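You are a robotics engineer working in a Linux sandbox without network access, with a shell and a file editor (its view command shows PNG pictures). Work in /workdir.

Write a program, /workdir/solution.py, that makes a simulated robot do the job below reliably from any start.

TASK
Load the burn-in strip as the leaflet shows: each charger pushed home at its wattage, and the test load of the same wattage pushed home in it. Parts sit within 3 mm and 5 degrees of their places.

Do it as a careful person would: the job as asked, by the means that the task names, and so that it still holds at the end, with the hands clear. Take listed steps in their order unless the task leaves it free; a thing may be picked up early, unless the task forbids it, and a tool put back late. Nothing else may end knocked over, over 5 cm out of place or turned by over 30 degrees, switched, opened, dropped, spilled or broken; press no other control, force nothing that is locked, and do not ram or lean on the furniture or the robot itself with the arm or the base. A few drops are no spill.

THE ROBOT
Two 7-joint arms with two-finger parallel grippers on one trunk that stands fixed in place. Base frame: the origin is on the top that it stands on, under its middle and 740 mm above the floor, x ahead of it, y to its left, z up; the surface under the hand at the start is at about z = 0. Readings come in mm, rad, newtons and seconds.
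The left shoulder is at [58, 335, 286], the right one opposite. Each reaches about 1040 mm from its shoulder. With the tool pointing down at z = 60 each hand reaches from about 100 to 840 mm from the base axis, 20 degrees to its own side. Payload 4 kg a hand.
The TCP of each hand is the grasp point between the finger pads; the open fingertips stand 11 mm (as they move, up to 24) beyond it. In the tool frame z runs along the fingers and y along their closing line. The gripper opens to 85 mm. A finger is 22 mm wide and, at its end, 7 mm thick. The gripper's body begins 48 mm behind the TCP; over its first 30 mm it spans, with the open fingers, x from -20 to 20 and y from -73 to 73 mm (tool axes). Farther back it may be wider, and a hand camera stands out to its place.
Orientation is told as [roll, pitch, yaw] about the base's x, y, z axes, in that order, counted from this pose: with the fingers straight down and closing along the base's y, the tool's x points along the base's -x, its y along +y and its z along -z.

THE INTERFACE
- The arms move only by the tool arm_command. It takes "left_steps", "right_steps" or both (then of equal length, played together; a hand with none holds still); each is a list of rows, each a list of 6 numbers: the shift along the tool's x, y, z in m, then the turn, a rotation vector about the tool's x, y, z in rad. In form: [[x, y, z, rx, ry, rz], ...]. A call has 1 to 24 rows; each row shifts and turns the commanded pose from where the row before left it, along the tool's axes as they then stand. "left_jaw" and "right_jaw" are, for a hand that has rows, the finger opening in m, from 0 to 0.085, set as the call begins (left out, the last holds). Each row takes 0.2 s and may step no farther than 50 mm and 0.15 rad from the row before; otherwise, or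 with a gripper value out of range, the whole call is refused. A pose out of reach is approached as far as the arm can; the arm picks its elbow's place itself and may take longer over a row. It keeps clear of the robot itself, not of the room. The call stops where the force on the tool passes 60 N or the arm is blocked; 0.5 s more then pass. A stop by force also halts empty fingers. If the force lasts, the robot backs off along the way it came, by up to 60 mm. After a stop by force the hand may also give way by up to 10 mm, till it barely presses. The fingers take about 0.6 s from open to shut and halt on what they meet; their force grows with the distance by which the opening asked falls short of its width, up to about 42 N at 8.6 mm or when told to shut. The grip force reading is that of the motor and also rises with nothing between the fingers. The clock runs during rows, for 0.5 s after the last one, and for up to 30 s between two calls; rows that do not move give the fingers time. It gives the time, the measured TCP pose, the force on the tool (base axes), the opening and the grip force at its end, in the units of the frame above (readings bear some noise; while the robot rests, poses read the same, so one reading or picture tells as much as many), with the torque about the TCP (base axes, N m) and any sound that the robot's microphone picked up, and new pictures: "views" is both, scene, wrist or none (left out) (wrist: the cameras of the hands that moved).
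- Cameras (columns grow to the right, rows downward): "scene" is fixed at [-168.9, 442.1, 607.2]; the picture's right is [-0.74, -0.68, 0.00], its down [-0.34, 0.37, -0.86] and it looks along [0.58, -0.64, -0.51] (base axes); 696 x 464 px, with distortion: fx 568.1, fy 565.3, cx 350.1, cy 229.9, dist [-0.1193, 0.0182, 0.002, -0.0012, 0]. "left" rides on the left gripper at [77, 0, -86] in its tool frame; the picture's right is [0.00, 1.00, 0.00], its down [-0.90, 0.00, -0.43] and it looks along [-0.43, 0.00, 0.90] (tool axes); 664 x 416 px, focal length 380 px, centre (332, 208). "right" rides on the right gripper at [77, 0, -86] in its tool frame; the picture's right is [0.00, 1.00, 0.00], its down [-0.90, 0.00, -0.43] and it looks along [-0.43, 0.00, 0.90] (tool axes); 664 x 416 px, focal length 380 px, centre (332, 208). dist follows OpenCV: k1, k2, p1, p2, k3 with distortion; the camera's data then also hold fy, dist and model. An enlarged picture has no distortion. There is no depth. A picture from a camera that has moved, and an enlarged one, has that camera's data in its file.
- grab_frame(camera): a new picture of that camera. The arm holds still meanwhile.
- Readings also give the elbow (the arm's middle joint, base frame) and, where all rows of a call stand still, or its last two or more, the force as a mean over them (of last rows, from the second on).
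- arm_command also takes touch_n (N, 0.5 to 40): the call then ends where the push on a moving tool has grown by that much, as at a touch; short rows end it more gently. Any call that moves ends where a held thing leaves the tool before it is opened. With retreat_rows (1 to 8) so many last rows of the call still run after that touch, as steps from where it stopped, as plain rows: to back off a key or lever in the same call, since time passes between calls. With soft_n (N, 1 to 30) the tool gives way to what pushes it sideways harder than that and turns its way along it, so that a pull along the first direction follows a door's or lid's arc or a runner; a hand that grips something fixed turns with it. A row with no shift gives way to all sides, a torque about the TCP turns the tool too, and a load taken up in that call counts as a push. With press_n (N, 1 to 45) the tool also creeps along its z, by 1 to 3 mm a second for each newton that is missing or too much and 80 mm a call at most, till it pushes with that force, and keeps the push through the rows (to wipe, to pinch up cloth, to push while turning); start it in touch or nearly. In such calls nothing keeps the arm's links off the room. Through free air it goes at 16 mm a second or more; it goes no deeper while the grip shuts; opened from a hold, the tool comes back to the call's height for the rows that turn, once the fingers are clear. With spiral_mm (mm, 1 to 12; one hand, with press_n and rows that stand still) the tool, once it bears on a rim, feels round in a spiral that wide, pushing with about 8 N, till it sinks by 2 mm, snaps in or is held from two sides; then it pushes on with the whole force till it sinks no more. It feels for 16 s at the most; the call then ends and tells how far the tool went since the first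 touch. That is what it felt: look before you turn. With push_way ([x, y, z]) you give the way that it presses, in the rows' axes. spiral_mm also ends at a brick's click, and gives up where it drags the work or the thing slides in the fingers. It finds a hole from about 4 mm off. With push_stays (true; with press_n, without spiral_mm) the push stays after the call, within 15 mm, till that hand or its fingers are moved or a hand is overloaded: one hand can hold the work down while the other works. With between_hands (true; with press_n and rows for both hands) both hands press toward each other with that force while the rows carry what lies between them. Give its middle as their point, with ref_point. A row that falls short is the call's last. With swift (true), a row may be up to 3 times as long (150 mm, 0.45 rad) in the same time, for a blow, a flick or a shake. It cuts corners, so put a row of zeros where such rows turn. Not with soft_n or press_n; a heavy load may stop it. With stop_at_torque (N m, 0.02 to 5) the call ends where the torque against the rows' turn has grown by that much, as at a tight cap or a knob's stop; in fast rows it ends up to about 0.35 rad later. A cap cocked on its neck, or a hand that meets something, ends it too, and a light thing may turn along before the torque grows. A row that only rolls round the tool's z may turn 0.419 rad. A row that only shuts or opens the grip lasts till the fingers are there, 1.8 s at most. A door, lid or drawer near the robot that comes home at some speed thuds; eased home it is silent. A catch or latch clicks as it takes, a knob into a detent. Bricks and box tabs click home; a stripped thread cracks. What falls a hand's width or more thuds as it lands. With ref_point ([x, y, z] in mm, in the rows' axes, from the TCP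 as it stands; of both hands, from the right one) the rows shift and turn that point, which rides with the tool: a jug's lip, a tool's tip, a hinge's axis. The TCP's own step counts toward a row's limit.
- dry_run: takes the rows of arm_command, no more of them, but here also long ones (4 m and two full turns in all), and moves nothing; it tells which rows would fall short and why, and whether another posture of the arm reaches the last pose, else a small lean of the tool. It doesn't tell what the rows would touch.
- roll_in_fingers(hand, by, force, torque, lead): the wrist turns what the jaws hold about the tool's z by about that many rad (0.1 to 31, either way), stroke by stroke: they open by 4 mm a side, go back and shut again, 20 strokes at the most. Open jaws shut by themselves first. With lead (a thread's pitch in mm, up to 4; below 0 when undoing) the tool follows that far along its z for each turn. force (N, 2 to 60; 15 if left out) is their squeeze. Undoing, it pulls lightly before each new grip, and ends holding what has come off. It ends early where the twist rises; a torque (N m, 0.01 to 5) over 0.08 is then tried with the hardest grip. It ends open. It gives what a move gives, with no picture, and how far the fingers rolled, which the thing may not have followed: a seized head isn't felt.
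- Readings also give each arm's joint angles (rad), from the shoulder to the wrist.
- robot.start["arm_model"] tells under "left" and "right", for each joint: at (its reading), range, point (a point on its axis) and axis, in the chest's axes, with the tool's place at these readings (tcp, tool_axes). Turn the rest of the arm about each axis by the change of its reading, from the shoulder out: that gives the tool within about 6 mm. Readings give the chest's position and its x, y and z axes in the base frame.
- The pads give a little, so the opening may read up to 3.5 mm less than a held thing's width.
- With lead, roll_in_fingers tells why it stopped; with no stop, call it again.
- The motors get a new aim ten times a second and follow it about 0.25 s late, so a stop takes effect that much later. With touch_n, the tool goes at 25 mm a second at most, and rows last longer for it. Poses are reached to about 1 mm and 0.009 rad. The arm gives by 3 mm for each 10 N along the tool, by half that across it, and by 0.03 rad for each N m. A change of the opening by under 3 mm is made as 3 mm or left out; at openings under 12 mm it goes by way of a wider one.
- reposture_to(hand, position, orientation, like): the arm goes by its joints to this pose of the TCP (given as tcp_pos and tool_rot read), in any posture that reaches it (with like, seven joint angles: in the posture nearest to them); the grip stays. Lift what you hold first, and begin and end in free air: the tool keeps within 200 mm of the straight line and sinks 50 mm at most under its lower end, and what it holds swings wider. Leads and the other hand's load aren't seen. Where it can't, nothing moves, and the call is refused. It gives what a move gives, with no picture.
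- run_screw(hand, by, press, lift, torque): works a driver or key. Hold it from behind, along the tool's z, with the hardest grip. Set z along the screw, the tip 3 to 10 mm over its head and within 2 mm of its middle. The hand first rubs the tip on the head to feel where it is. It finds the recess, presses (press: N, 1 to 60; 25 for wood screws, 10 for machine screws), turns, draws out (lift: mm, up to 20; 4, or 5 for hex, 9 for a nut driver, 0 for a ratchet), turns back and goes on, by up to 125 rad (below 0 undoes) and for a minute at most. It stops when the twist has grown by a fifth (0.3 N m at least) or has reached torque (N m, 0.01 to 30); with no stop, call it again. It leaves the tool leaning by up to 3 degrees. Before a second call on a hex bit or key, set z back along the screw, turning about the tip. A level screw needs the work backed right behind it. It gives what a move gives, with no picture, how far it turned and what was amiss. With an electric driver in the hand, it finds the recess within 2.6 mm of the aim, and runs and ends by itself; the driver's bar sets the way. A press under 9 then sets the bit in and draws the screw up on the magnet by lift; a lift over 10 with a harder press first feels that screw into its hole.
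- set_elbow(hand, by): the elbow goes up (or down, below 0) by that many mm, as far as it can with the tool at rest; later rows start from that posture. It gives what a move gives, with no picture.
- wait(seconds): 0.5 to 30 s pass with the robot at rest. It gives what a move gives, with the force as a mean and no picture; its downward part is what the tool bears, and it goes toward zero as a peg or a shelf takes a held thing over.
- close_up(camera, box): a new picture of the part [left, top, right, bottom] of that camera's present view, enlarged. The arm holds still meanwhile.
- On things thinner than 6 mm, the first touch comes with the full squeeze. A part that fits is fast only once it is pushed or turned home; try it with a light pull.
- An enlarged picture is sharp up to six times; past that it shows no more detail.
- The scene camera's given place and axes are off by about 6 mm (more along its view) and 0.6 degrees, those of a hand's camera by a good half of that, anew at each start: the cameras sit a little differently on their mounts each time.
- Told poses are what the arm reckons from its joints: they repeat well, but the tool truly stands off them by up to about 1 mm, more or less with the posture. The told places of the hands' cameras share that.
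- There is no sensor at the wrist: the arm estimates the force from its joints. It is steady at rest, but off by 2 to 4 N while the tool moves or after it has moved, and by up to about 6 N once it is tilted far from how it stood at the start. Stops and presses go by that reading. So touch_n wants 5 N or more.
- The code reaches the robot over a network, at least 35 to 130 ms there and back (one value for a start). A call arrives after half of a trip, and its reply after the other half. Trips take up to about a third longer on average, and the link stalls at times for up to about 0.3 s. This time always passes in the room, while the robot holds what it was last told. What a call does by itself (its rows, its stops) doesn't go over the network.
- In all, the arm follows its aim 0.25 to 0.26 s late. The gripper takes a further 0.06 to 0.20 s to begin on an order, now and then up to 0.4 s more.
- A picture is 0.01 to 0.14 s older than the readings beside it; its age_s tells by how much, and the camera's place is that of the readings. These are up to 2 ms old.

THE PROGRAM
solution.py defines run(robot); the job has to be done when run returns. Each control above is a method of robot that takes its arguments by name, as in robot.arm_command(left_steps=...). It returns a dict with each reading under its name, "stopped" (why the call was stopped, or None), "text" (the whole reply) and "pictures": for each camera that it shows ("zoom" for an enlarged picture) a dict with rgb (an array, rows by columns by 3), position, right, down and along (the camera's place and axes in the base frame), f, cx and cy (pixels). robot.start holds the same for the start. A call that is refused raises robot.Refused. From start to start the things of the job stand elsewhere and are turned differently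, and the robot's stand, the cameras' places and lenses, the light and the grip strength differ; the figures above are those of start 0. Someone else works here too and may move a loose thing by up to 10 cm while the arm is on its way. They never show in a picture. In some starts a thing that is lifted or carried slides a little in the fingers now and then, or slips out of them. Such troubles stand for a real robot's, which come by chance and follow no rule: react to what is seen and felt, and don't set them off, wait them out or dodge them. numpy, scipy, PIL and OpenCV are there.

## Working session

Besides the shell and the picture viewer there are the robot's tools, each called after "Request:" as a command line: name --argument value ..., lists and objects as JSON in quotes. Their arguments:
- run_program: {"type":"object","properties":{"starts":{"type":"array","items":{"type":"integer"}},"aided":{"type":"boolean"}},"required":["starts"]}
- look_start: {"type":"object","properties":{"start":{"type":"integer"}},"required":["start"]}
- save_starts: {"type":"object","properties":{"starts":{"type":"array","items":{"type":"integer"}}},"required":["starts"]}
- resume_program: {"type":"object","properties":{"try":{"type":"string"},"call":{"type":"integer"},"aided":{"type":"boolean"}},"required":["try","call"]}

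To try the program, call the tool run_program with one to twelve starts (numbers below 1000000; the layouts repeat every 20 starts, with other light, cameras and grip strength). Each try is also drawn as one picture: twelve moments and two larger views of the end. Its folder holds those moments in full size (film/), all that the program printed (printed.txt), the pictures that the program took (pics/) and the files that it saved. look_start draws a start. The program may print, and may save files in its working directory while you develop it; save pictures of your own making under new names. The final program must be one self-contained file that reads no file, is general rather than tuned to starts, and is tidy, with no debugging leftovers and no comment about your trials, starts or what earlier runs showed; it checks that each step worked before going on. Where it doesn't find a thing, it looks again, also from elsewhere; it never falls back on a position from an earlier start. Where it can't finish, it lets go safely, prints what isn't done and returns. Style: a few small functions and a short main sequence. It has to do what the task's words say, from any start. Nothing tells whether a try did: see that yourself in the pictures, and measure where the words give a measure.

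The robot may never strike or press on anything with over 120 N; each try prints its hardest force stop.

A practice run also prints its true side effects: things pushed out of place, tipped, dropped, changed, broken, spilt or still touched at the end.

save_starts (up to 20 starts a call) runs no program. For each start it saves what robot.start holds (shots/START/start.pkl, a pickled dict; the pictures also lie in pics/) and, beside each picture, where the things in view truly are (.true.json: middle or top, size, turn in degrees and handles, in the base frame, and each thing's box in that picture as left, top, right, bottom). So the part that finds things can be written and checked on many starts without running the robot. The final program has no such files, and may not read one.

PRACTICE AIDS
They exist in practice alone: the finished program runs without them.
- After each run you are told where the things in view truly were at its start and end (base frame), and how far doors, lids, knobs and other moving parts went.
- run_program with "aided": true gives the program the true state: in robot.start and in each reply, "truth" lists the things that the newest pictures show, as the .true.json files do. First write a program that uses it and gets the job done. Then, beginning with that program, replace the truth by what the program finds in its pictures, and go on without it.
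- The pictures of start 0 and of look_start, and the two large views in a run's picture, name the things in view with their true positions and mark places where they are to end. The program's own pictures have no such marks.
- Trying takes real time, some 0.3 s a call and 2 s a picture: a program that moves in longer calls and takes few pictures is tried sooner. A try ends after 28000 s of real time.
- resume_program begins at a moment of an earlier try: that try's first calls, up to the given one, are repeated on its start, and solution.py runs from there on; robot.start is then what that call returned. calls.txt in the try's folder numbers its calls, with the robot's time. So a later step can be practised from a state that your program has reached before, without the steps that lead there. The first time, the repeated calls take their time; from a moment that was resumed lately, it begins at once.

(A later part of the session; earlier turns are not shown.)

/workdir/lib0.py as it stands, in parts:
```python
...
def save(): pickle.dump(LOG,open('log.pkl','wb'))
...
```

Request:
run_program --starts '[400,423,445,467,490,512,534,555,577,598,619,626]' --aided false

```text
start 400: the program ran to its end; ended at 549 s after 461 calls; force stops 0; side effects: none; picture: runs/028_start400/film.png
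truly, at the start (base frame, mm): white charger middle [262.0, -55.0, 44.0], turned -90.0 degrees; gold test load middle [262.0, -254.0, 41.0], turned -90.0 degrees; black charger middle [262.0, 125.0, 44.0], turned -90.0 degrees; red test load middle [262.0, -422.0, 41.0], turned -90.0 degrees; blue charger middle [262.0, -115.0, 44.0], turned -90.0 degrees; silver test load middle [262.0, -198.0, 41.0], turned -90.0 degrees; pink charger middle [262.0, 5.0, 44.0], turned -90.0 degrees; purple test load middle [262.0, -366.0, 41.0], turned -90.0 degrees; green charger middle [262.0, 65.0, 44.0], turned -90.0 degrees; orange test load middle [262.0, -310.0, 41.0], turned -90.0 degrees; burn-in leaflet middle [588.0, -238.0, 133.0], turned -93.0 degrees; burn-in strip middle [388.0, -150.0, 33.0], turned -90.0 degrees; burn-in pallet middle [330.0, -150.0, 16.0], turned -90.0 degrees; blue t-shirt middle [306.0, 453.0, 44.0], its own corners (two of the hem, then the upper outer ends) [[213.0, 445.0, 3.0], [317.0, 471.0, 2.0], [226.0, 328.0, 12.0], [239.0, 512.0, 1.0]], the middle of its top edge [416.0, 422.0, 4.0], 12% lying open
truly, at the end (base frame, mm): white charger middle [397.0, -29.0, 67.0], turned -90.0 degrees; gold test load middle [398.0, -29.0, 113.0], turned -90.0 degrees; black charger middle [398.0, -89.0, 67.0], turned -90.0 degrees; red test load middle [398.0, -89.0, 113.0], turned -90.0 degrees; blue charger middle [398.0, -149.0, 67.0], turned -90.0 degrees; silver test load middle [398.0, -149.0, 113.0], turned -90.0 degrees; pink charger middle [398.0, -209.0, 67.0], turned -90.0 degrees; purple test load middle [398.0, -209.0, 113.0], turned -90.0 degrees; green charger middle [398.0, -269.0, 67.0], turned -90.0 degrees; orange test load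 middle [398.0, -269.0, 113.0], turned -90.0 degrees; blue t-shirt middle [306.0, 453.0, 44.0], its own corners (two of the hem, then the upper outer ends) [[213.0, 445.0, 3.0], [317.0, 471.0, 2.0], [226.0, 328.0, 12.0], [239.0, 512.0, 1.0]], the middle of its top edge [416.0, 422.0, 4.0], 12% lying open; burn-in strip middle [389.0, -149.0, 33.0], turned -90.0 degrees; burn-in pallet middle [331.0, -149.0, 16.0], turned -90.0 degrees; burn-in leaflet middle [588.0, -238.0, 133.0], turned -93.0 degrees
20 W red test load: it slipped out of the fingers
All chargers and test loads are home.

start 423: the program ran to its end; ended at 517 s after 411 calls; force stops 0; side effects: none; picture: runs/028_start423/film.png
truly, at the start (base frame, mm): white charger middle [262.0, -55.0, 44.0], turned -90.0 degrees; gold test load middle [262.0, -254.0, 41.0], turned -90.0 degrees; black charger middle [262.0, 125.0, 44.0], turned -90.0 degrees; red test load middle [262.0, -422.0, 41.0], turned -90.0 degrees; blue charger middle [262.0, -115.0, 44.0], turned -90.0 degrees; silver test load middle [262.0, -198.0, 41.0], turned -90.0 degrees; pink charger middle [262.0, 5.0, 44.0], turned -90.0 degrees; purple test load middle [262.0, -366.0, 41.0], turned -90.0 degrees; green charger middle [262.0, 65.0, 44.0], turned -90.0 degrees; orange test load middle [262.0, -310.0, 41.0], turned -90.0 degrees; burn-in leaflet middle [583.0, -158.0, 133.0], turned -95.0 degrees; burn-in strip middle [388.0, -150.0, 33.0], turned -90.0 degrees; burn-in pallet middle [330.0, -150.0, 16.0], turned -90.0 degrees; blue t-shirt middle [306.0, 453.0, 44.0], its own corners (two of the hem, then the upper outer ends) [[213.0, 445.0, 3.0], [317.0, 471.0, 2.0], [226.0, 328.0, 12.0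], [239.0, 512.0, 1.0]], the middle of its top edge [416.0, 422.0, 4.0], 12% lying open
truly, at the end (base frame, mm): white charger middle [398.0, -29.0, 67.0], turned -90.0 degrees; gold test load middle [398.0, -29.0, 113.0], turned -90.0 degrees; black charger middle [398.0, -89.0, 67.0], turned -90.0 degrees; red test load middle [398.0, -89.0, 113.0], turned -90.0 degrees; blue charger middle [398.0, -149.0, 67.0], turned -90.0 degrees; silver test load middle [398.0, -149.0, 113.0], turned -90.0 degrees; pink charger middle [398.0, -209.0, 67.0], turned -90.0 degrees; purple test load middle [398.0, -209.0, 113.0], turned -90.0 degrees; green charger middle [398.0, -269.0, 67.0], turned -90.0 degrees; orange test load middle [398.0, -268.0, 113.0], turned -90.0 degrees; blue t-shirt middle [306.0, 453.0, 44.0], its own corners (two of the hem, then the upper outer ends) [[213.0, 445.0, 3.0], [317.0, 471.0, 2.0], [226.0, 328.0, 12.0], [239.0, 512.0, 1.0]], the middle of its top edge [416.0, 422.0, 4.0], 12% lying open; burn-in strip middle [389.0, -149.0, 33.0], turned -90.0 degrees; burn-in pallet middle [331.0, -149.0, 16.0], turned -90.0 degrees; burn-in leaflet middle [583.0, -158.0, 133.0], turned -95.0 degrees
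All chargers and test loads are home.

start 445: the program ran to its end; ended at 465 s after 412 calls; force stops 0; side effects: none; picture: runs/028_start445/film.png
truly, at the start (base frame, mm): white charger middle [212.0, -5.0, 44.0], turned -90.0 degrees; gold test load middle [212.0, -204.0, 41.0], turned -90.0 degrees; black charger middle [212.0, 175.0, 44.0], turned -90.0 degrees; red test load middle [212.0, -372.0, 41.0], turned -90.0 degrees; blue charger middle [212.0, -65.0, 44.0], turned -90.0 degrees; silver test load middle [212.0, -148.0, 41.0], turned -90.0 degrees; pink charger middle [212.0, 55.0, 44.0], turned -90.0 degrees; purple test load middle [212.0, -316.0, 41.0], turned -90.0 degrees; green charger middle [212.0, 115.0, 44.0], turned -90.0 degrees; orange test load middle [212.0, -260.0, 41.0], turned -90.0 degrees; burn-in leaflet middle [560.0, -53.0, 133.0], turned -90.0 degrees; burn-in strip middle [338.0, -100.0, 33.0], turned -90.0 degrees; burn-in pallet middle [280.0, -100.0, 16.0], turned -90.0 degrees; blue t-shirt middle [257.0, 503.0, 44.0], its own corners (two of the hem, then the upper outer ends) [[163.0, 495.0, 3.0], [267.0, 521.0, 2.0], [176.0, 378.0, 12.0], [189.0, 562.0, 1.0]], the middle of its top edge [366.0, 471.0, 4.0], 12% lying open
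truly, at the end (base frame, mm): white charger middle [347.0, 21.0, 67.0], turned -90.0 degrees; gold test load middle [347.0, 21.0, 113.0], turned -90.0 degrees; black charger middle [347.0, -39.0, 67.0], turned -90.0 degrees; red test load middle [347.0, -39.0, 113.0], turned -90.0 degrees; blue charger middle [347.0, -99.0, 67.0], turned -90.0 degrees; silver test load middle [347.0, -99.0, 113.0], turned -90.0 degrees; pink charger middle [347.0, -159.0, 67.0], turned -90.0 degrees; purple test load middle [347.0, -159.0, 113.0], turned -90.0 degrees; green charger middle [347.0, -219.0, 67.0], turned -90.0 degrees; orange test load middle [347.0, -219.0, 113.0], turned -90.0 degrees; burn-in strip middle [339.0, -99.0, 33.0], turned -90.0 degrees; burn-in pallet middle [280.0, -99.0, 16.0], turned -90.0 degrees; blue t-shirt middle [257.0, 503.0, 44.0], its own corners (two of the hem, then the upper outer ends) [[163.0, 495.0, 3.0], [267.0, 521.0, 2.0], [176.0, 378.0, 12.0], [189.0, 562.0, 1.0]], the middle of its top edge [366.0, 471.0, 4.0], 12% lying open; burn-in leaflet middle [560.0, -53.0, 133.0], turned -90.0 degrees
All chargers and test loads are home.

start 467: the program ran to its end; ended at 563 s after 449 calls; force stops 0; side effects: none; picture: runs/028_start467/film.png
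truly, at the start (base frame, mm): white charger middle [262.0, -55.0, 44.0], turned -90.0 degrees; gold test load middle [262.0, -254.0, 41.0], turned -90.0 degrees; black charger middle [262.0, 125.0, 44.0], turned -90.0 degrees; red test load middle [262.0, -422.0, 41.0], turned -90.0 degrees; blue charger middle [262.0, -115.0, 44.0], turned -90.0 degrees; silver test load middle [262.0, -198.0, 41.0], turned -90.0 degrees; pink charger middle [262.0, 5.0, 44.0], turned -90.0 degrees; purple test load middle [262.0, -366.0, 41.0], turned -90.0 degrees; green charger middle [262.0, 65.0, 44.0], turned -90.0 degrees; orange test load middle [262.0, -310.0, 41.0], turned -90.0 degrees; burn-in leaflet middle [589.0, -110.0, 133.0], turned -86.0 degrees; burn-in strip middle [388.0, -150.0, 33.0], turned -90.0 degrees; burn-in pallet middle [330.0, -150.0, 16.0], turned -90.0 degrees; blue t-shirt middle [306.0, 453.0, 44.0], its own corners (two of the hem, then the upper outer ends) [[213.0, 445.0, 3.0], [317.0, 471.0, 2.0], [226.0, 328.0, 12.0], [239.0, 512.0, 1.0]], the middle of its top edge [416.0, 422.0, 4.0], 12% lying open
truly, at the end (base frame, mm): white charger middle [397.0, -29.0, 67.0], turned -90.0 degrees; gold test load middle [397.0, -29.0, 113.0], turned -90.0 degrees; black charger middle [397.0, -89.0, 67.0], turned -90.0 degrees; red test load middle [397.0, -89.0, 113.0], turned -90.0 degrees; blue charger middle [397.0, -149.0, 67.0], turned -90.0 degrees; silver test load middle [397.0, -149.0, 113.0], turned -90.0 degrees; pink charger middle [397.0, -209.0, 67.0], turned -90.0 degrees; purple test load middle [397.0, -209.0, 113.0], turned -90.0 degrees; green charger middle [397.0, -269.0, 67.0], turned -90.0 degrees; orange test load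 middle [397.0, -268.0, 113.0], turned -90.0 degrees; blue t-shirt middle [306.0, 453.0, 44.0], its own corners (two of the hem, then the upper outer ends) [[213.0, 445.0, 3.0], [317.0, 471.0, 2.0], [226.0, 328.0, 12.0], [239.0, 512.0, 1.0]], the middle of its top edge [416.0, 422.0, 4.0], 12% lying open; burn-in strip middle [389.0, -149.0, 33.0], turned -90.0 degrees; burn-in pallet middle [331.0, -149.0, 16.0], turned -90.0 degrees; burn-in leaflet middle [589.0, -110.0, 133.0], turned -86.0 degrees
12 W gold test load: it slipped out of the fingers
All chargers and test loads are home.

start 490: the program ran to its end; ended at 507 s after 415 calls; force stops 0; side effects: none; picture: runs/028_start490/film.png
truly, at the start (base frame, mm): white charger middle [262.0, -55.0, 44.0], turned -90.0 degrees; gold test load middle [262.0, -254.0, 41.0], turned -90.0 degrees; black charger middle [262.0, 125.0, 44.0], turned -90.0 degrees; red test load middle [262.0, -422.0, 41.0], turned -90.0 degrees; blue charger middle [262.0, -115.0, 44.0], turned -90.0 degrees; silver test load middle [262.0, -198.0, 41.0], turned -90.0 degrees; pink charger middle [262.0, 5.0, 44.0], turned -90.0 degrees; purple test load middle [262.0, -366.0, 41.0], turned -90.0 degrees; green charger middle [262.0, 65.0, 44.0], turned -90.0 degrees; orange test load middle [262.0, -310.0, 41.0], turned -90.0 degrees; burn-in strip middle [388.0, -150.0, 33.0], turned -90.0 degrees; burn-in leaflet middle [605.0, -212.0, 133.0], turned -92.0 degrees; burn-in pallet middle [330.0, -150.0, 16.0], turned -90.0 degrees; blue t-shirt middle [307.0, 453.0, 44.0], its own corners (two of the hem, then the upper outer ends) [[213.0, 445.0, 3.0], [317.0, 471.0, 2.0], [226.0, 328.0,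 12.0], [239.0, 512.0, 1.0]], the middle of its top edge [416.0, 421.0, 4.0], 12% lying open
truly, at the end (base frame, mm): white charger middle [397.0, -29.0, 67.0], turned -90.0 degrees; gold test load middle [397.0, -29.0, 113.0], turned -90.0 degrees; black charger middle [397.0, -89.0, 67.0], turned -90.0 degrees; red test load middle [397.0, -89.0, 113.0], turned -89.0 degrees; blue charger middle [398.0, -149.0, 67.0], turned -90.0 degrees; silver test load middle [398.0, -149.0, 113.0], turned -90.0 degrees; pink charger middle [398.0, -209.0, 67.0], turned -90.0 degrees; purple test load middle [398.0, -209.0, 113.0], turned -90.0 degrees; green charger middle [398.0, -269.0, 67.0], turned -90.0 degrees; orange test load middle [398.0, -269.0, 113.0], turned -90.0 degrees; blue t-shirt middle [307.0, 453.0, 44.0], its own corners (two of the hem, then the upper outer ends) [[213.0, 445.0, 3.0], [317.0, 471.0, 2.0], [226.0, 328.0, 12.0], [239.0, 512.0, 1.0]], the middle of its top edge [416.0, 421.0, 4.0], 12% lying open; burn-in strip middle [389.0, -149.0, 33.0], turned -90.0 degrees; burn-in pallet middle [331.0, -149.0, 16.0], turned -90.0 degrees; burn-in leaflet middle [605.0, -212.0, 133.0], turned -92.0 degrees
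All chargers and test loads are home.

start 512: the program ran to its end; ended at 558 s after 454 calls; force stops 0; side effects: none; picture: runs/028_start512/film.png
truly, at the start (base frame, mm): white charger middle [262.0, 45.0, 44.0], turned -90.0 degrees; gold test load middle [262.0, -154.0, 41.0], turned -90.0 degrees; black charger middle [262.0, 225.0, 44.0], turned -90.0 degrees; blue charger middle [262.0, -15.0, 44.0], turned -90.0 degrees; silver test load middle [262.0, -98.0, 41.0], turned -90.0 degrees; pink charger middle [262.0, 105.0, 44.0], turned -90.0 degrees; green charger middle [262.0, 165.0, 44.0], turned -90.0 degrees; orange test load middle [262.0, -210.0, 41.0], turned -90.0 degrees; burn-in leaflet middle [618.0, -76.0, 133.0], turned -94.0 degrees; burn-in strip middle [388.0, -50.0, 33.0], turned -90.0 degrees; burn-in pallet middle [330.0, -50.0, 16.0], turned -90.0 degrees; blue t-shirt middle [307.0, 553.0, 44.0], its own corners (two of the hem, then the upper outer ends) [[213.0, 545.0, 3.0], [317.0, 571.0, 2.0], [226.0, 428.0, 12.0], [239.0, 612.0, 1.0]], the middle of its top edge [416.0, 521.0, 4.0], 12% lying open
truly, at the end (base frame, mm): white charger middle [397.0, 71.0, 67.0], turned -90.0 degrees; gold test load middle [397.0, 72.0, 113.0], turned -90.0 degrees; black charger middle [397.0, 11.0, 67.0], turned -90.0 degrees; red test load middle [397.0, 12.0, 113.0], turned -90.0 degrees; blue charger middle [398.0, -49.0, 67.0], turned -90.0 degrees; silver test load middle [398.0, -48.0, 113.0], turned -89.0 degrees; pink charger middle [398.0, -109.0, 67.0], turned -90.0 degrees; purple test load middle [398.0, -108.0, 113.0], turned -90.0 degrees; green charger middle [398.0, -169.0, 67.0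], turned -90.0 degrees; orange test load middle [398.0, -168.0, 113.0], turned -90.0 degrees; burn-in strip middle [389.0, -49.0, 33.0], turned -90.0 degrees; burn-in pallet middle [331.0, -49.0, 16.0], turned -90.0 degrees; blue t-shirt middle [307.0, 553.0, 44.0], its own corners (two of the hem, then the upper outer ends) [[213.0, 545.0, 3.0], [317.0, 571.0, 2.0], [226.0, 428.0, 12.0], [239.0, 612.0, 1.0]], the middle of its top edge [416.0, 521.0, 4.0], 12% lying open; burn-in leaflet middle [618.0, -76.0, 133.0], turned -94.0 degrees
20 W black charger: it slipped out of the fingers
All chargers and test loads are home.

start 534: the program ran to its end; ended at 500 s after 421 calls; force stops 0; side effects: none; picture: runs/028_start534/film.png
truly, at the start (base frame, mm): white charger middle [262.0, -55.0, 44.0], turned -90.0 degrees; gold test load middle [262.0, -254.0, 41.0], turned -90.0 degrees; black charger middle [262.0, 125.0, 44.0], turned -90.0 degrees; red test load middle [262.0, -422.0, 41.0], turned -90.0 degrees; blue charger middle [262.0, -115.0, 44.0], turned -90.0 degrees; silver test load middle [262.0, -198.0, 41.0], turned -90.0 degrees; pink charger middle [262.0, 5.0, 44.0], turned -90.0 degrees; purple test load middle [262.0, -366.0, 41.0], turned -90.0 degrees; green charger middle [262.0, 65.0, 44.0], turned -90.0 degrees; orange test load middle [262.0, -310.0, 41.0], turned -90.0 degrees; burn-in leaflet middle [565.0, -155.0, 133.0], turned -89.0 degrees; burn-in strip middle [388.0, -150.0, 33.0], turned -90.0 degrees; burn-in pallet middle [330.0, -150.0, 16.0], turned -90.0 degrees; blue t-shirt middle [306.0, 453.0, 44.0], its own corners (two of the hem, then the upper outer ends) [[213.0, 445.0, 3.0],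 [317.0, 471.0, 2.0], [226.0, 328.0, 12.0], [239.0, 512.0, 1.0]], the middle of its top edge [416.0, 422.0, 4.0], 12% lying open
truly, at the end (base frame, mm): white charger middle [397.0, -29.0, 67.0], turned -90.0 degrees; gold test load middle [397.0, -29.0, 113.0], turned -90.0 degrees; black charger middle [398.0, -89.0, 67.0], turned -90.0 degrees; red test load middle [398.0, -89.0, 113.0], turned -89.0 degrees; blue charger middle [398.0, -149.0, 67.0], turned -90.0 degrees; silver test load middle [398.0, -149.0, 113.0], turned -90.0 degrees; pink charger middle [398.0, -209.0, 67.0], turned -90.0 degrees; purple test load middle [398.0, -209.0, 113.0], turned -90.0 degrees; green charger middle [398.0, -269.0, 67.0], turned -90.0 degrees; orange test load middle [398.0, -269.0, 113.0], turned -90.0 degrees; blue t-shirt middle [306.0, 453.0, 44.0], its own corners (two of the hem, then the upper outer ends) [[213.0, 445.0, 3.0], [317.0, 471.0, 2.0], [226.0, 328.0, 12.0], [239.0, 512.0, 1.0]], the middle of its top edge [416.0, 422.0, 4.0], 12% lying open; burn-in strip middle [390.0, -149.0, 33.0], turned -90.0 degrees; burn-in pallet middle [331.0, -149.0, 16.0], turned -90.0 degrees; burn-in leaflet middle [565.0, -155.0, 133.0], turned -89.0 degrees
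All chargers and test loads are home.

start 555: the program ran to its end; ended at 639 s after 488 calls; force stops 0; side effects: none; picture: runs/028_start555/film.png
truly, at the start (base frame, mm): white charger middle [262.0, -55.0, 44.0], turned -90.0 degrees; gold test load middle [262.0, -254.0, 41.0], turned -90.0 degrees; black charger middle [262.0, 125.0, 44.0], turned -90.0 degrees; red test load middle [262.0, -422.0, 41.0], turned -90.0 degrees; blue charger middle [262.0, -115.0, 44.0], turned -90.0 degrees; silver test load middle [262.0, -198.0, 41.0], turned -90.0 degrees; pink charger middle [262.0, 5.0, 44.0], turned -90.0 degrees; purple test load middle [262.0, -366.0, 41.0], turned -90.0 degrees; green charger middle [262.0, 65.0, 44.0], turned -90.0 degrees; orange test load middle [262.0, -310.0, 41.0], turned -90.0 degrees; burn-in leaflet middle [593.0, -219.0, 133.0], turned -91.0 degrees; burn-in strip middle [388.0, -150.0, 33.0], turned -90.0 degrees; burn-in pallet middle [330.0, -150.0, 16.0], turned -90.0 degrees; blue t-shirt middle [306.0, 453.0, 44.0], its own corners (two of the hem, then the upper outer ends) [[213.0, 445.0, 3.0], [317.0, 471.0, 2.0], [226.0, 328.0, 12.0], [239.0, 512.0, 1.0]], the middle of its top edge [416.0, 422.0, 4.0], 12% lying open
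truly, at the end (base frame, mm): white charger middle [398.0, -29.0, 67.0], turned -90.0 degrees; gold test load middle [399.0, -29.0, 113.0], turned -90.0 degrees; black charger middle [398.0, -89.0, 67.0], turned -90.0 degrees; red test load middle [398.0, -89.0, 113.0], turned -90.0 degrees; blue charger middle [398.0, -149.0, 67.0], turned -90.0 degrees; silver test load middle [398.0, -149.0, 113.0], turned -90.0 degrees; pink charger middle [398.0, -209.0, 67.0], turned -90.0 degrees; purple test load middle [398.0, -209.0, 113.0], turned -90.0 degrees; green charger middle [398.0, -269.0, 67.0], turned -90.0 degrees; orange test load middle [398.0, -269.0, 113.0], turned -90.0 degrees; blue t-shirt middle [306.0, 453.0, 44.0], its own corners (two of the hem, then the upper outer ends) [[213.0, 445.0, 3.0], [317.0, 471.0, 2.0], [226.0, 328.0, 12.0], [239.0, 512.0, 1.0]], the middle of its top edge [416.0, 422.0, 4.0], 12% lying open; burn-in strip middle [389.0, -149.0, 33.0], turned -90.0 degrees; burn-in pallet middle [331.0, -149.0, 16.0], turned -90.0 degrees; burn-in leaflet middle [593.0, -219.0, 133.0], turned -91.0 degrees
65 W orange test load: it slipped out of the fingers
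All chargers and test loads are home.

start 577: the program ran to its end; ended at 461 s after 408 calls; force stops 0; side effects: none; picture: runs/028_start577/film.png
truly, at the start (base frame, mm): white charger middle [262.0, -105.0, 44.0], turned -90.0 degrees; gold test load middle [262.0, -304.0, 41.0], turned -90.0 degrees; black charger middle [262.0, 75.0, 44.0], turned -90.0 degrees; red test load middle [262.0, -472.0, 41.0], turned -90.0 degrees; blue charger middle [262.0, -165.0, 44.0], turned -90.0 degrees; silver test load middle [262.0, -248.0, 41.0], turned -90.0 degrees; pink charger middle [262.0, -45.0, 44.0], turned -90.0 degrees; purple test load middle [262.0, -416.0, 41.0], turned -90.0 degrees; green charger middle [262.0, 15.0, 44.0], turned -90.0 degrees; orange test load middle [262.0, -360.0, 41.0], turned -90.0 degrees; burn-in strip middle [388.0, -200.0, 33.0], turned -90.0 degrees; burn-in leaflet middle [595.0, -253.0, 133.0], turned -83.0 degrees; burn-in pallet middle [330.0, -200.0, 16.0], turned -90.0 degrees; blue t-shirt middle [307.0, 403.0, 44.0], its own corners (two of the hem, then the upper outer ends) [[213.0, 395.0, 3.0], [317.0, 421.0, 2.0], [226.0, 278.0, 12.0], [239.0, 462.0, 1.0]], the middle of its top edge [416.0, 372.0, 4.0], 12% lying open
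truly, at the end (base frame, mm): white charger middle [397.0, -79.0, 67.0], turned -90.0 degrees; gold test load middle [397.0, -79.0, 113.0], turned -90.0 degrees; black charger middle [397.0, -139.0, 67.0], turned -90.0 degrees; red test load middle [397.0, -139.0, 113.0], turned -90.0 degrees; blue charger middle [398.0, -199.0, 67.0], turned -90.0 degrees; silver test load middle [398.0, -199.0, 113.0], turned -90.0 degrees; pink charger middle [398.0, -259.0, 67.0], turned -90.0 degrees; purple test load middle [398.0, -259.0, 113.0], turned -90.0 degrees; green charger middle [398.0, -319.0, 67.0], turned -90.0 degrees; orange test load middle [397.0, -320.0, 113.0], turned -90.0 degrees; blue t-shirt middle [307.0, 403.0, 44.0], its own corners (two of the hem, then the upper outer ends) [[213.0, 395.0, 3.0], [317.0, 421.0, 2.0], [226.0, 278.0, 12.0], [239.0, 462.0, 1.0]], the middle of its top edge [416.0, 372.0, 4.0], 12% lying open; burn-in strip middle [389.0, -199.0, 33.0], turned -90.0 degrees; burn-in pallet middle [331.0, -200.0, 16.0], turned -90.0 degrees; burn-in leaflet middle [595.0, -253.0, 133.0], turned -83.0 degrees
All chargers and test loads are home.

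start 598: the program ran to its end; ended at 516 s after 435 calls; force stops 0; side effects: none; picture: runs/028_start598/film.png
truly, at the start (base frame, mm): white charger middle [262.0, -55.0, 44.0], turned -90.0 degrees; gold test load middle [262.0, -254.0, 41.0], turned -90.0 degrees; black charger middle [262.0, 125.0, 44.0], turned -90.0 degrees; red test load middle [262.0, -422.0, 41.0], turned -90.0 degrees; blue charger middle [262.0, -115.0, 44.0], turned -90.0 degrees; silver test load middle [262.0, -198.0, 41.0], turned -90.0 degrees; pink charger middle [262.0, 5.0, 44.0], turned -90.0 degrees; purple test load middle [262.0, -366.0, 41.0], turned -90.0 degrees; green charger middle [262.0, 65.0, 44.0], turned -90.0 degrees; orange test load middle [262.0, -310.0, 41.0], turned -90.0 degrees; burn-in leaflet middle [591.0, -121.0, 133.0], turned -86.0 degrees; burn-in strip middle [388.0, -150.0, 33.0], turned -90.0 degrees; burn-in pallet middle [330.0, -150.0, 16.0], turned -90.0 degrees; blue t-shirt middle [306.0, 453.0, 44.0], its own corners (two of the hem, then the upper outer ends) [[213.0, 445.0, 3.0], [317.0, 471.0, 2.0], [226.0, 328.0, 12.0], [239.0, 512.0, 1.0]], the middle of its top edge [416.0, 422.0, 4.0], 12% lying open; parts bin middle [625.0, -600.0, 63.0], turned -90.0 degrees
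truly, at the end (base frame, mm): white charger middle [398.0, -29.0, 67.0], turned -90.0 degrees; gold test load middle [398.0, -29.0, 113.0], turned -90.0 degrees; black charger middle [398.0, -89.0, 67.0], turned -90.0 degrees; red test load middle [398.0, -89.0, 113.0], turned -90.0 degrees; blue charger middle [398.0, -149.0, 67.0], turned -90.0 degrees; silver test load middle [398.0, -149.0, 113.0], turned -90.0 degrees; pink charger middle [398.0, -209.0, 67.0], turned -90.0 degrees; purple test load middle [398.0, -209.0, 113.0], turned -90.0 degrees; green charger middle [398.0, -269.0, 67.0], turned -90.0 degrees; orange test load middle [398.0, -269.0, 113.0], turned -90.0 degrees; blue t-shirt middle [306.0, 453.0, 44.0], its own corners (two of the hem, then the upper outer ends) [[213.0, 445.0, 3.0], [317.0, 471.0, 2.0], [226.0, 328.0, 12.0], [239.0, 512.0, 1.0]], the middle of its top edge [416.0, 422.0, 4.0], 12% lying open; burn-in strip middle [390.0, -149.0, 33.0], turned -90.0 degrees; burn-in pallet middle [331.0, -149.0, 16.0], turned -90.0 degrees; burn-in leaflet middle [591.0, -121.0, 133.0], turned -86.0 degrees
All chargers and test loads are home.

start 619: the program ran to its end; ended at 481 s after 423 calls; force stops 0; side effects: none; picture: runs/028_start619/film.png
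truly, at the start (base frame, mm): white charger middle [262.0, 45.0, 44.0], turned -90.0 degrees; gold test load middle [262.0, -154.0, 41.0], turned -90.0 degrees; black charger middle [262.0, 225.0, 44.0], turned -90.0 degrees; red test load middle [262.0, -322.0, 41.0], turned -90.0 degrees; blue charger middle [262.0, -15.0, 44.0], turned -90.0 degrees; silver test load middle [262.0, -98.0, 41.0], turned -90.0 degrees; pink charger middle [262.0, 105.0, 44.0], turned -90.0 degrees; purple test load middle [262.0, -266.0, 41.0], turned -90.0 degrees; green charger middle [262.0, 165.0, 44.0], turned -90.0 degrees; orange test load middle [262.0, -210.0, 41.0], turned -90.0 degrees; burn-in leaflet middle [616.0, -25.0, 133.0], turned -91.0 degrees; burn-in strip middle [388.0, -50.0, 33.0], turned -90.0 degrees; burn-in pallet middle [330.0, -50.0, 16.0], turned -90.0 degrees; blue t-shirt middle [306.0, 553.0, 44.0], its own corners (two of the hem, then the upper outer ends) [[213.0, 545.0, 3.0], [317.0, 571.0, 2.0], [226.0, 428.0, 12.0], [238.0, 612.0, 1.0]], the middle of its top edge [416.0, 522.0, 4.0], 12% lying open
truly, at the end (base frame, mm): white charger middle [397.0, 71.0, 67.0], turned -90.0 degrees; gold test load middle [397.0, 72.0, 113.0], turned -90.0 degrees; black charger middle [397.0, 11.0, 67.0], turned -90.0 degrees; red test load middle [397.0, 12.0, 113.0], turned -90.0 degrees; blue charger middle [397.0, -49.0, 67.0], turned -90.0 degrees; silver test load middle [397.0, -48.0, 113.0], turned -90.0 degrees; pink charger middle [397.0, -109.0, 67.0], turned -90.0 degrees; purple test load middle [397.0, -108.0, 113.0], turned -90.0 degrees; green charger middle [397.0, -169.0, 67.0], turned -90.0 degrees; orange test load middle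 [398.0, -168.0, 113.0], turned -90.0 degrees; burn-in strip middle [389.0, -49.0, 33.0], turned -90.0 degrees; burn-in pallet middle [331.0, -49.0, 16.0], turned -90.0 degrees; blue t-shirt middle [306.0, 553.0, 44.0], its own corners (two of the hem, then the upper outer ends) [[213.0, 545.0, 3.0], [317.0, 571.0, 2.0], [226.0, 428.0, 12.0], [238.0, 612.0, 1.0]], the middle of its top edge [416.0, 522.0, 4.0], 12% lying open; burn-in leaflet middle [616.0, -25.0, 133.0], turned -91.0 degrees
All chargers and test loads are home.

start 626: the program ran to its end; ended at 605 s after 464 calls; force stops 0; side effects: none; picture: runs/028_start626/film.png
truly, at the start (base frame, mm): white charger middle [212.0, -155.0, 44.0], turned -90.0 degrees; gold test load middle [212.0, -354.0, 41.0], turned -90.0 degrees; black charger middle [212.0, 25.0, 44.0], turned -90.0 degrees; red test load middle [212.0, -522.0, 41.0], turned -90.0 degrees; blue charger middle [212.0, -215.0, 44.0], turned -90.0 degrees; silver test load middle [212.0, -298.0, 41.0], turned -90.0 degrees; pink charger middle [212.0, -95.0, 44.0], turned -90.0 degrees; purple test load middle [212.0, -466.0, 41.0], turned -90.0 degrees; green charger middle [212.0, -35.0, 44.0], turned -90.0 degrees; orange test load middle [212.0, -410.0, 41.0], turned -90.0 degrees; burn-in leaflet middle [517.0, -196.0, 133.0], turned -90.0 degrees; parts bin middle [575.0, -700.0, 63.0], turned -90.0 degrees; burn-in strip middle [338.0, -250.0, 33.0], turned -90.0 degrees
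truly, at the end (base frame, mm): white charger middle [347.0, -130.0, 67.0], turned -90.0 degrees; gold test load middle [348.0, -129.0, 113.0], turned -90.0 degrees; black charger middle [347.0, -190.0, 67.0], turned -90.0 degrees; red test load middle [348.0, -189.0, 113.0], turned -90.0 degrees; blue charger middle [347.0, -250.0, 67.0], turned -90.0 degrees; silver test load middle [347.0, -249.0, 113.0], turned -90.0 degrees; pink charger middle [347.0, -310.0, 67.0], turned -90.0 degrees; purple test load middle [347.0, -309.0, 113.0], turned -90.0 degrees; green charger middle [347.0, -370.0, 67.0], turned -90.0 degrees; orange test load middle [347.0, -370.0, 113.0], turned -90.0 degrees; burn-in strip middle [339.0, -250.0, 33.0], turned -90.0 degrees; blue t-shirt middle [257.0, 353.0, 44.0], its own corners (two of the hem, then the upper outer ends) [[163.0, 345.0, 3.0], [267.0, 371.0, 2.0], [176.0, 228.0, 12.0], [189.0, 412.0, 1.0]], the middle of its top edge [366.0, 321.0, 4.0], 12% lying open; burn-in pallet middle [281.0, -250.0, 16.0], turned -90.0 degrees; burn-in leaflet middle [517.0, -196.0, 133.0], turned -90.0 degrees
20 W red test load: it slipped out of the fingers
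All chargers and test loads are home.
```

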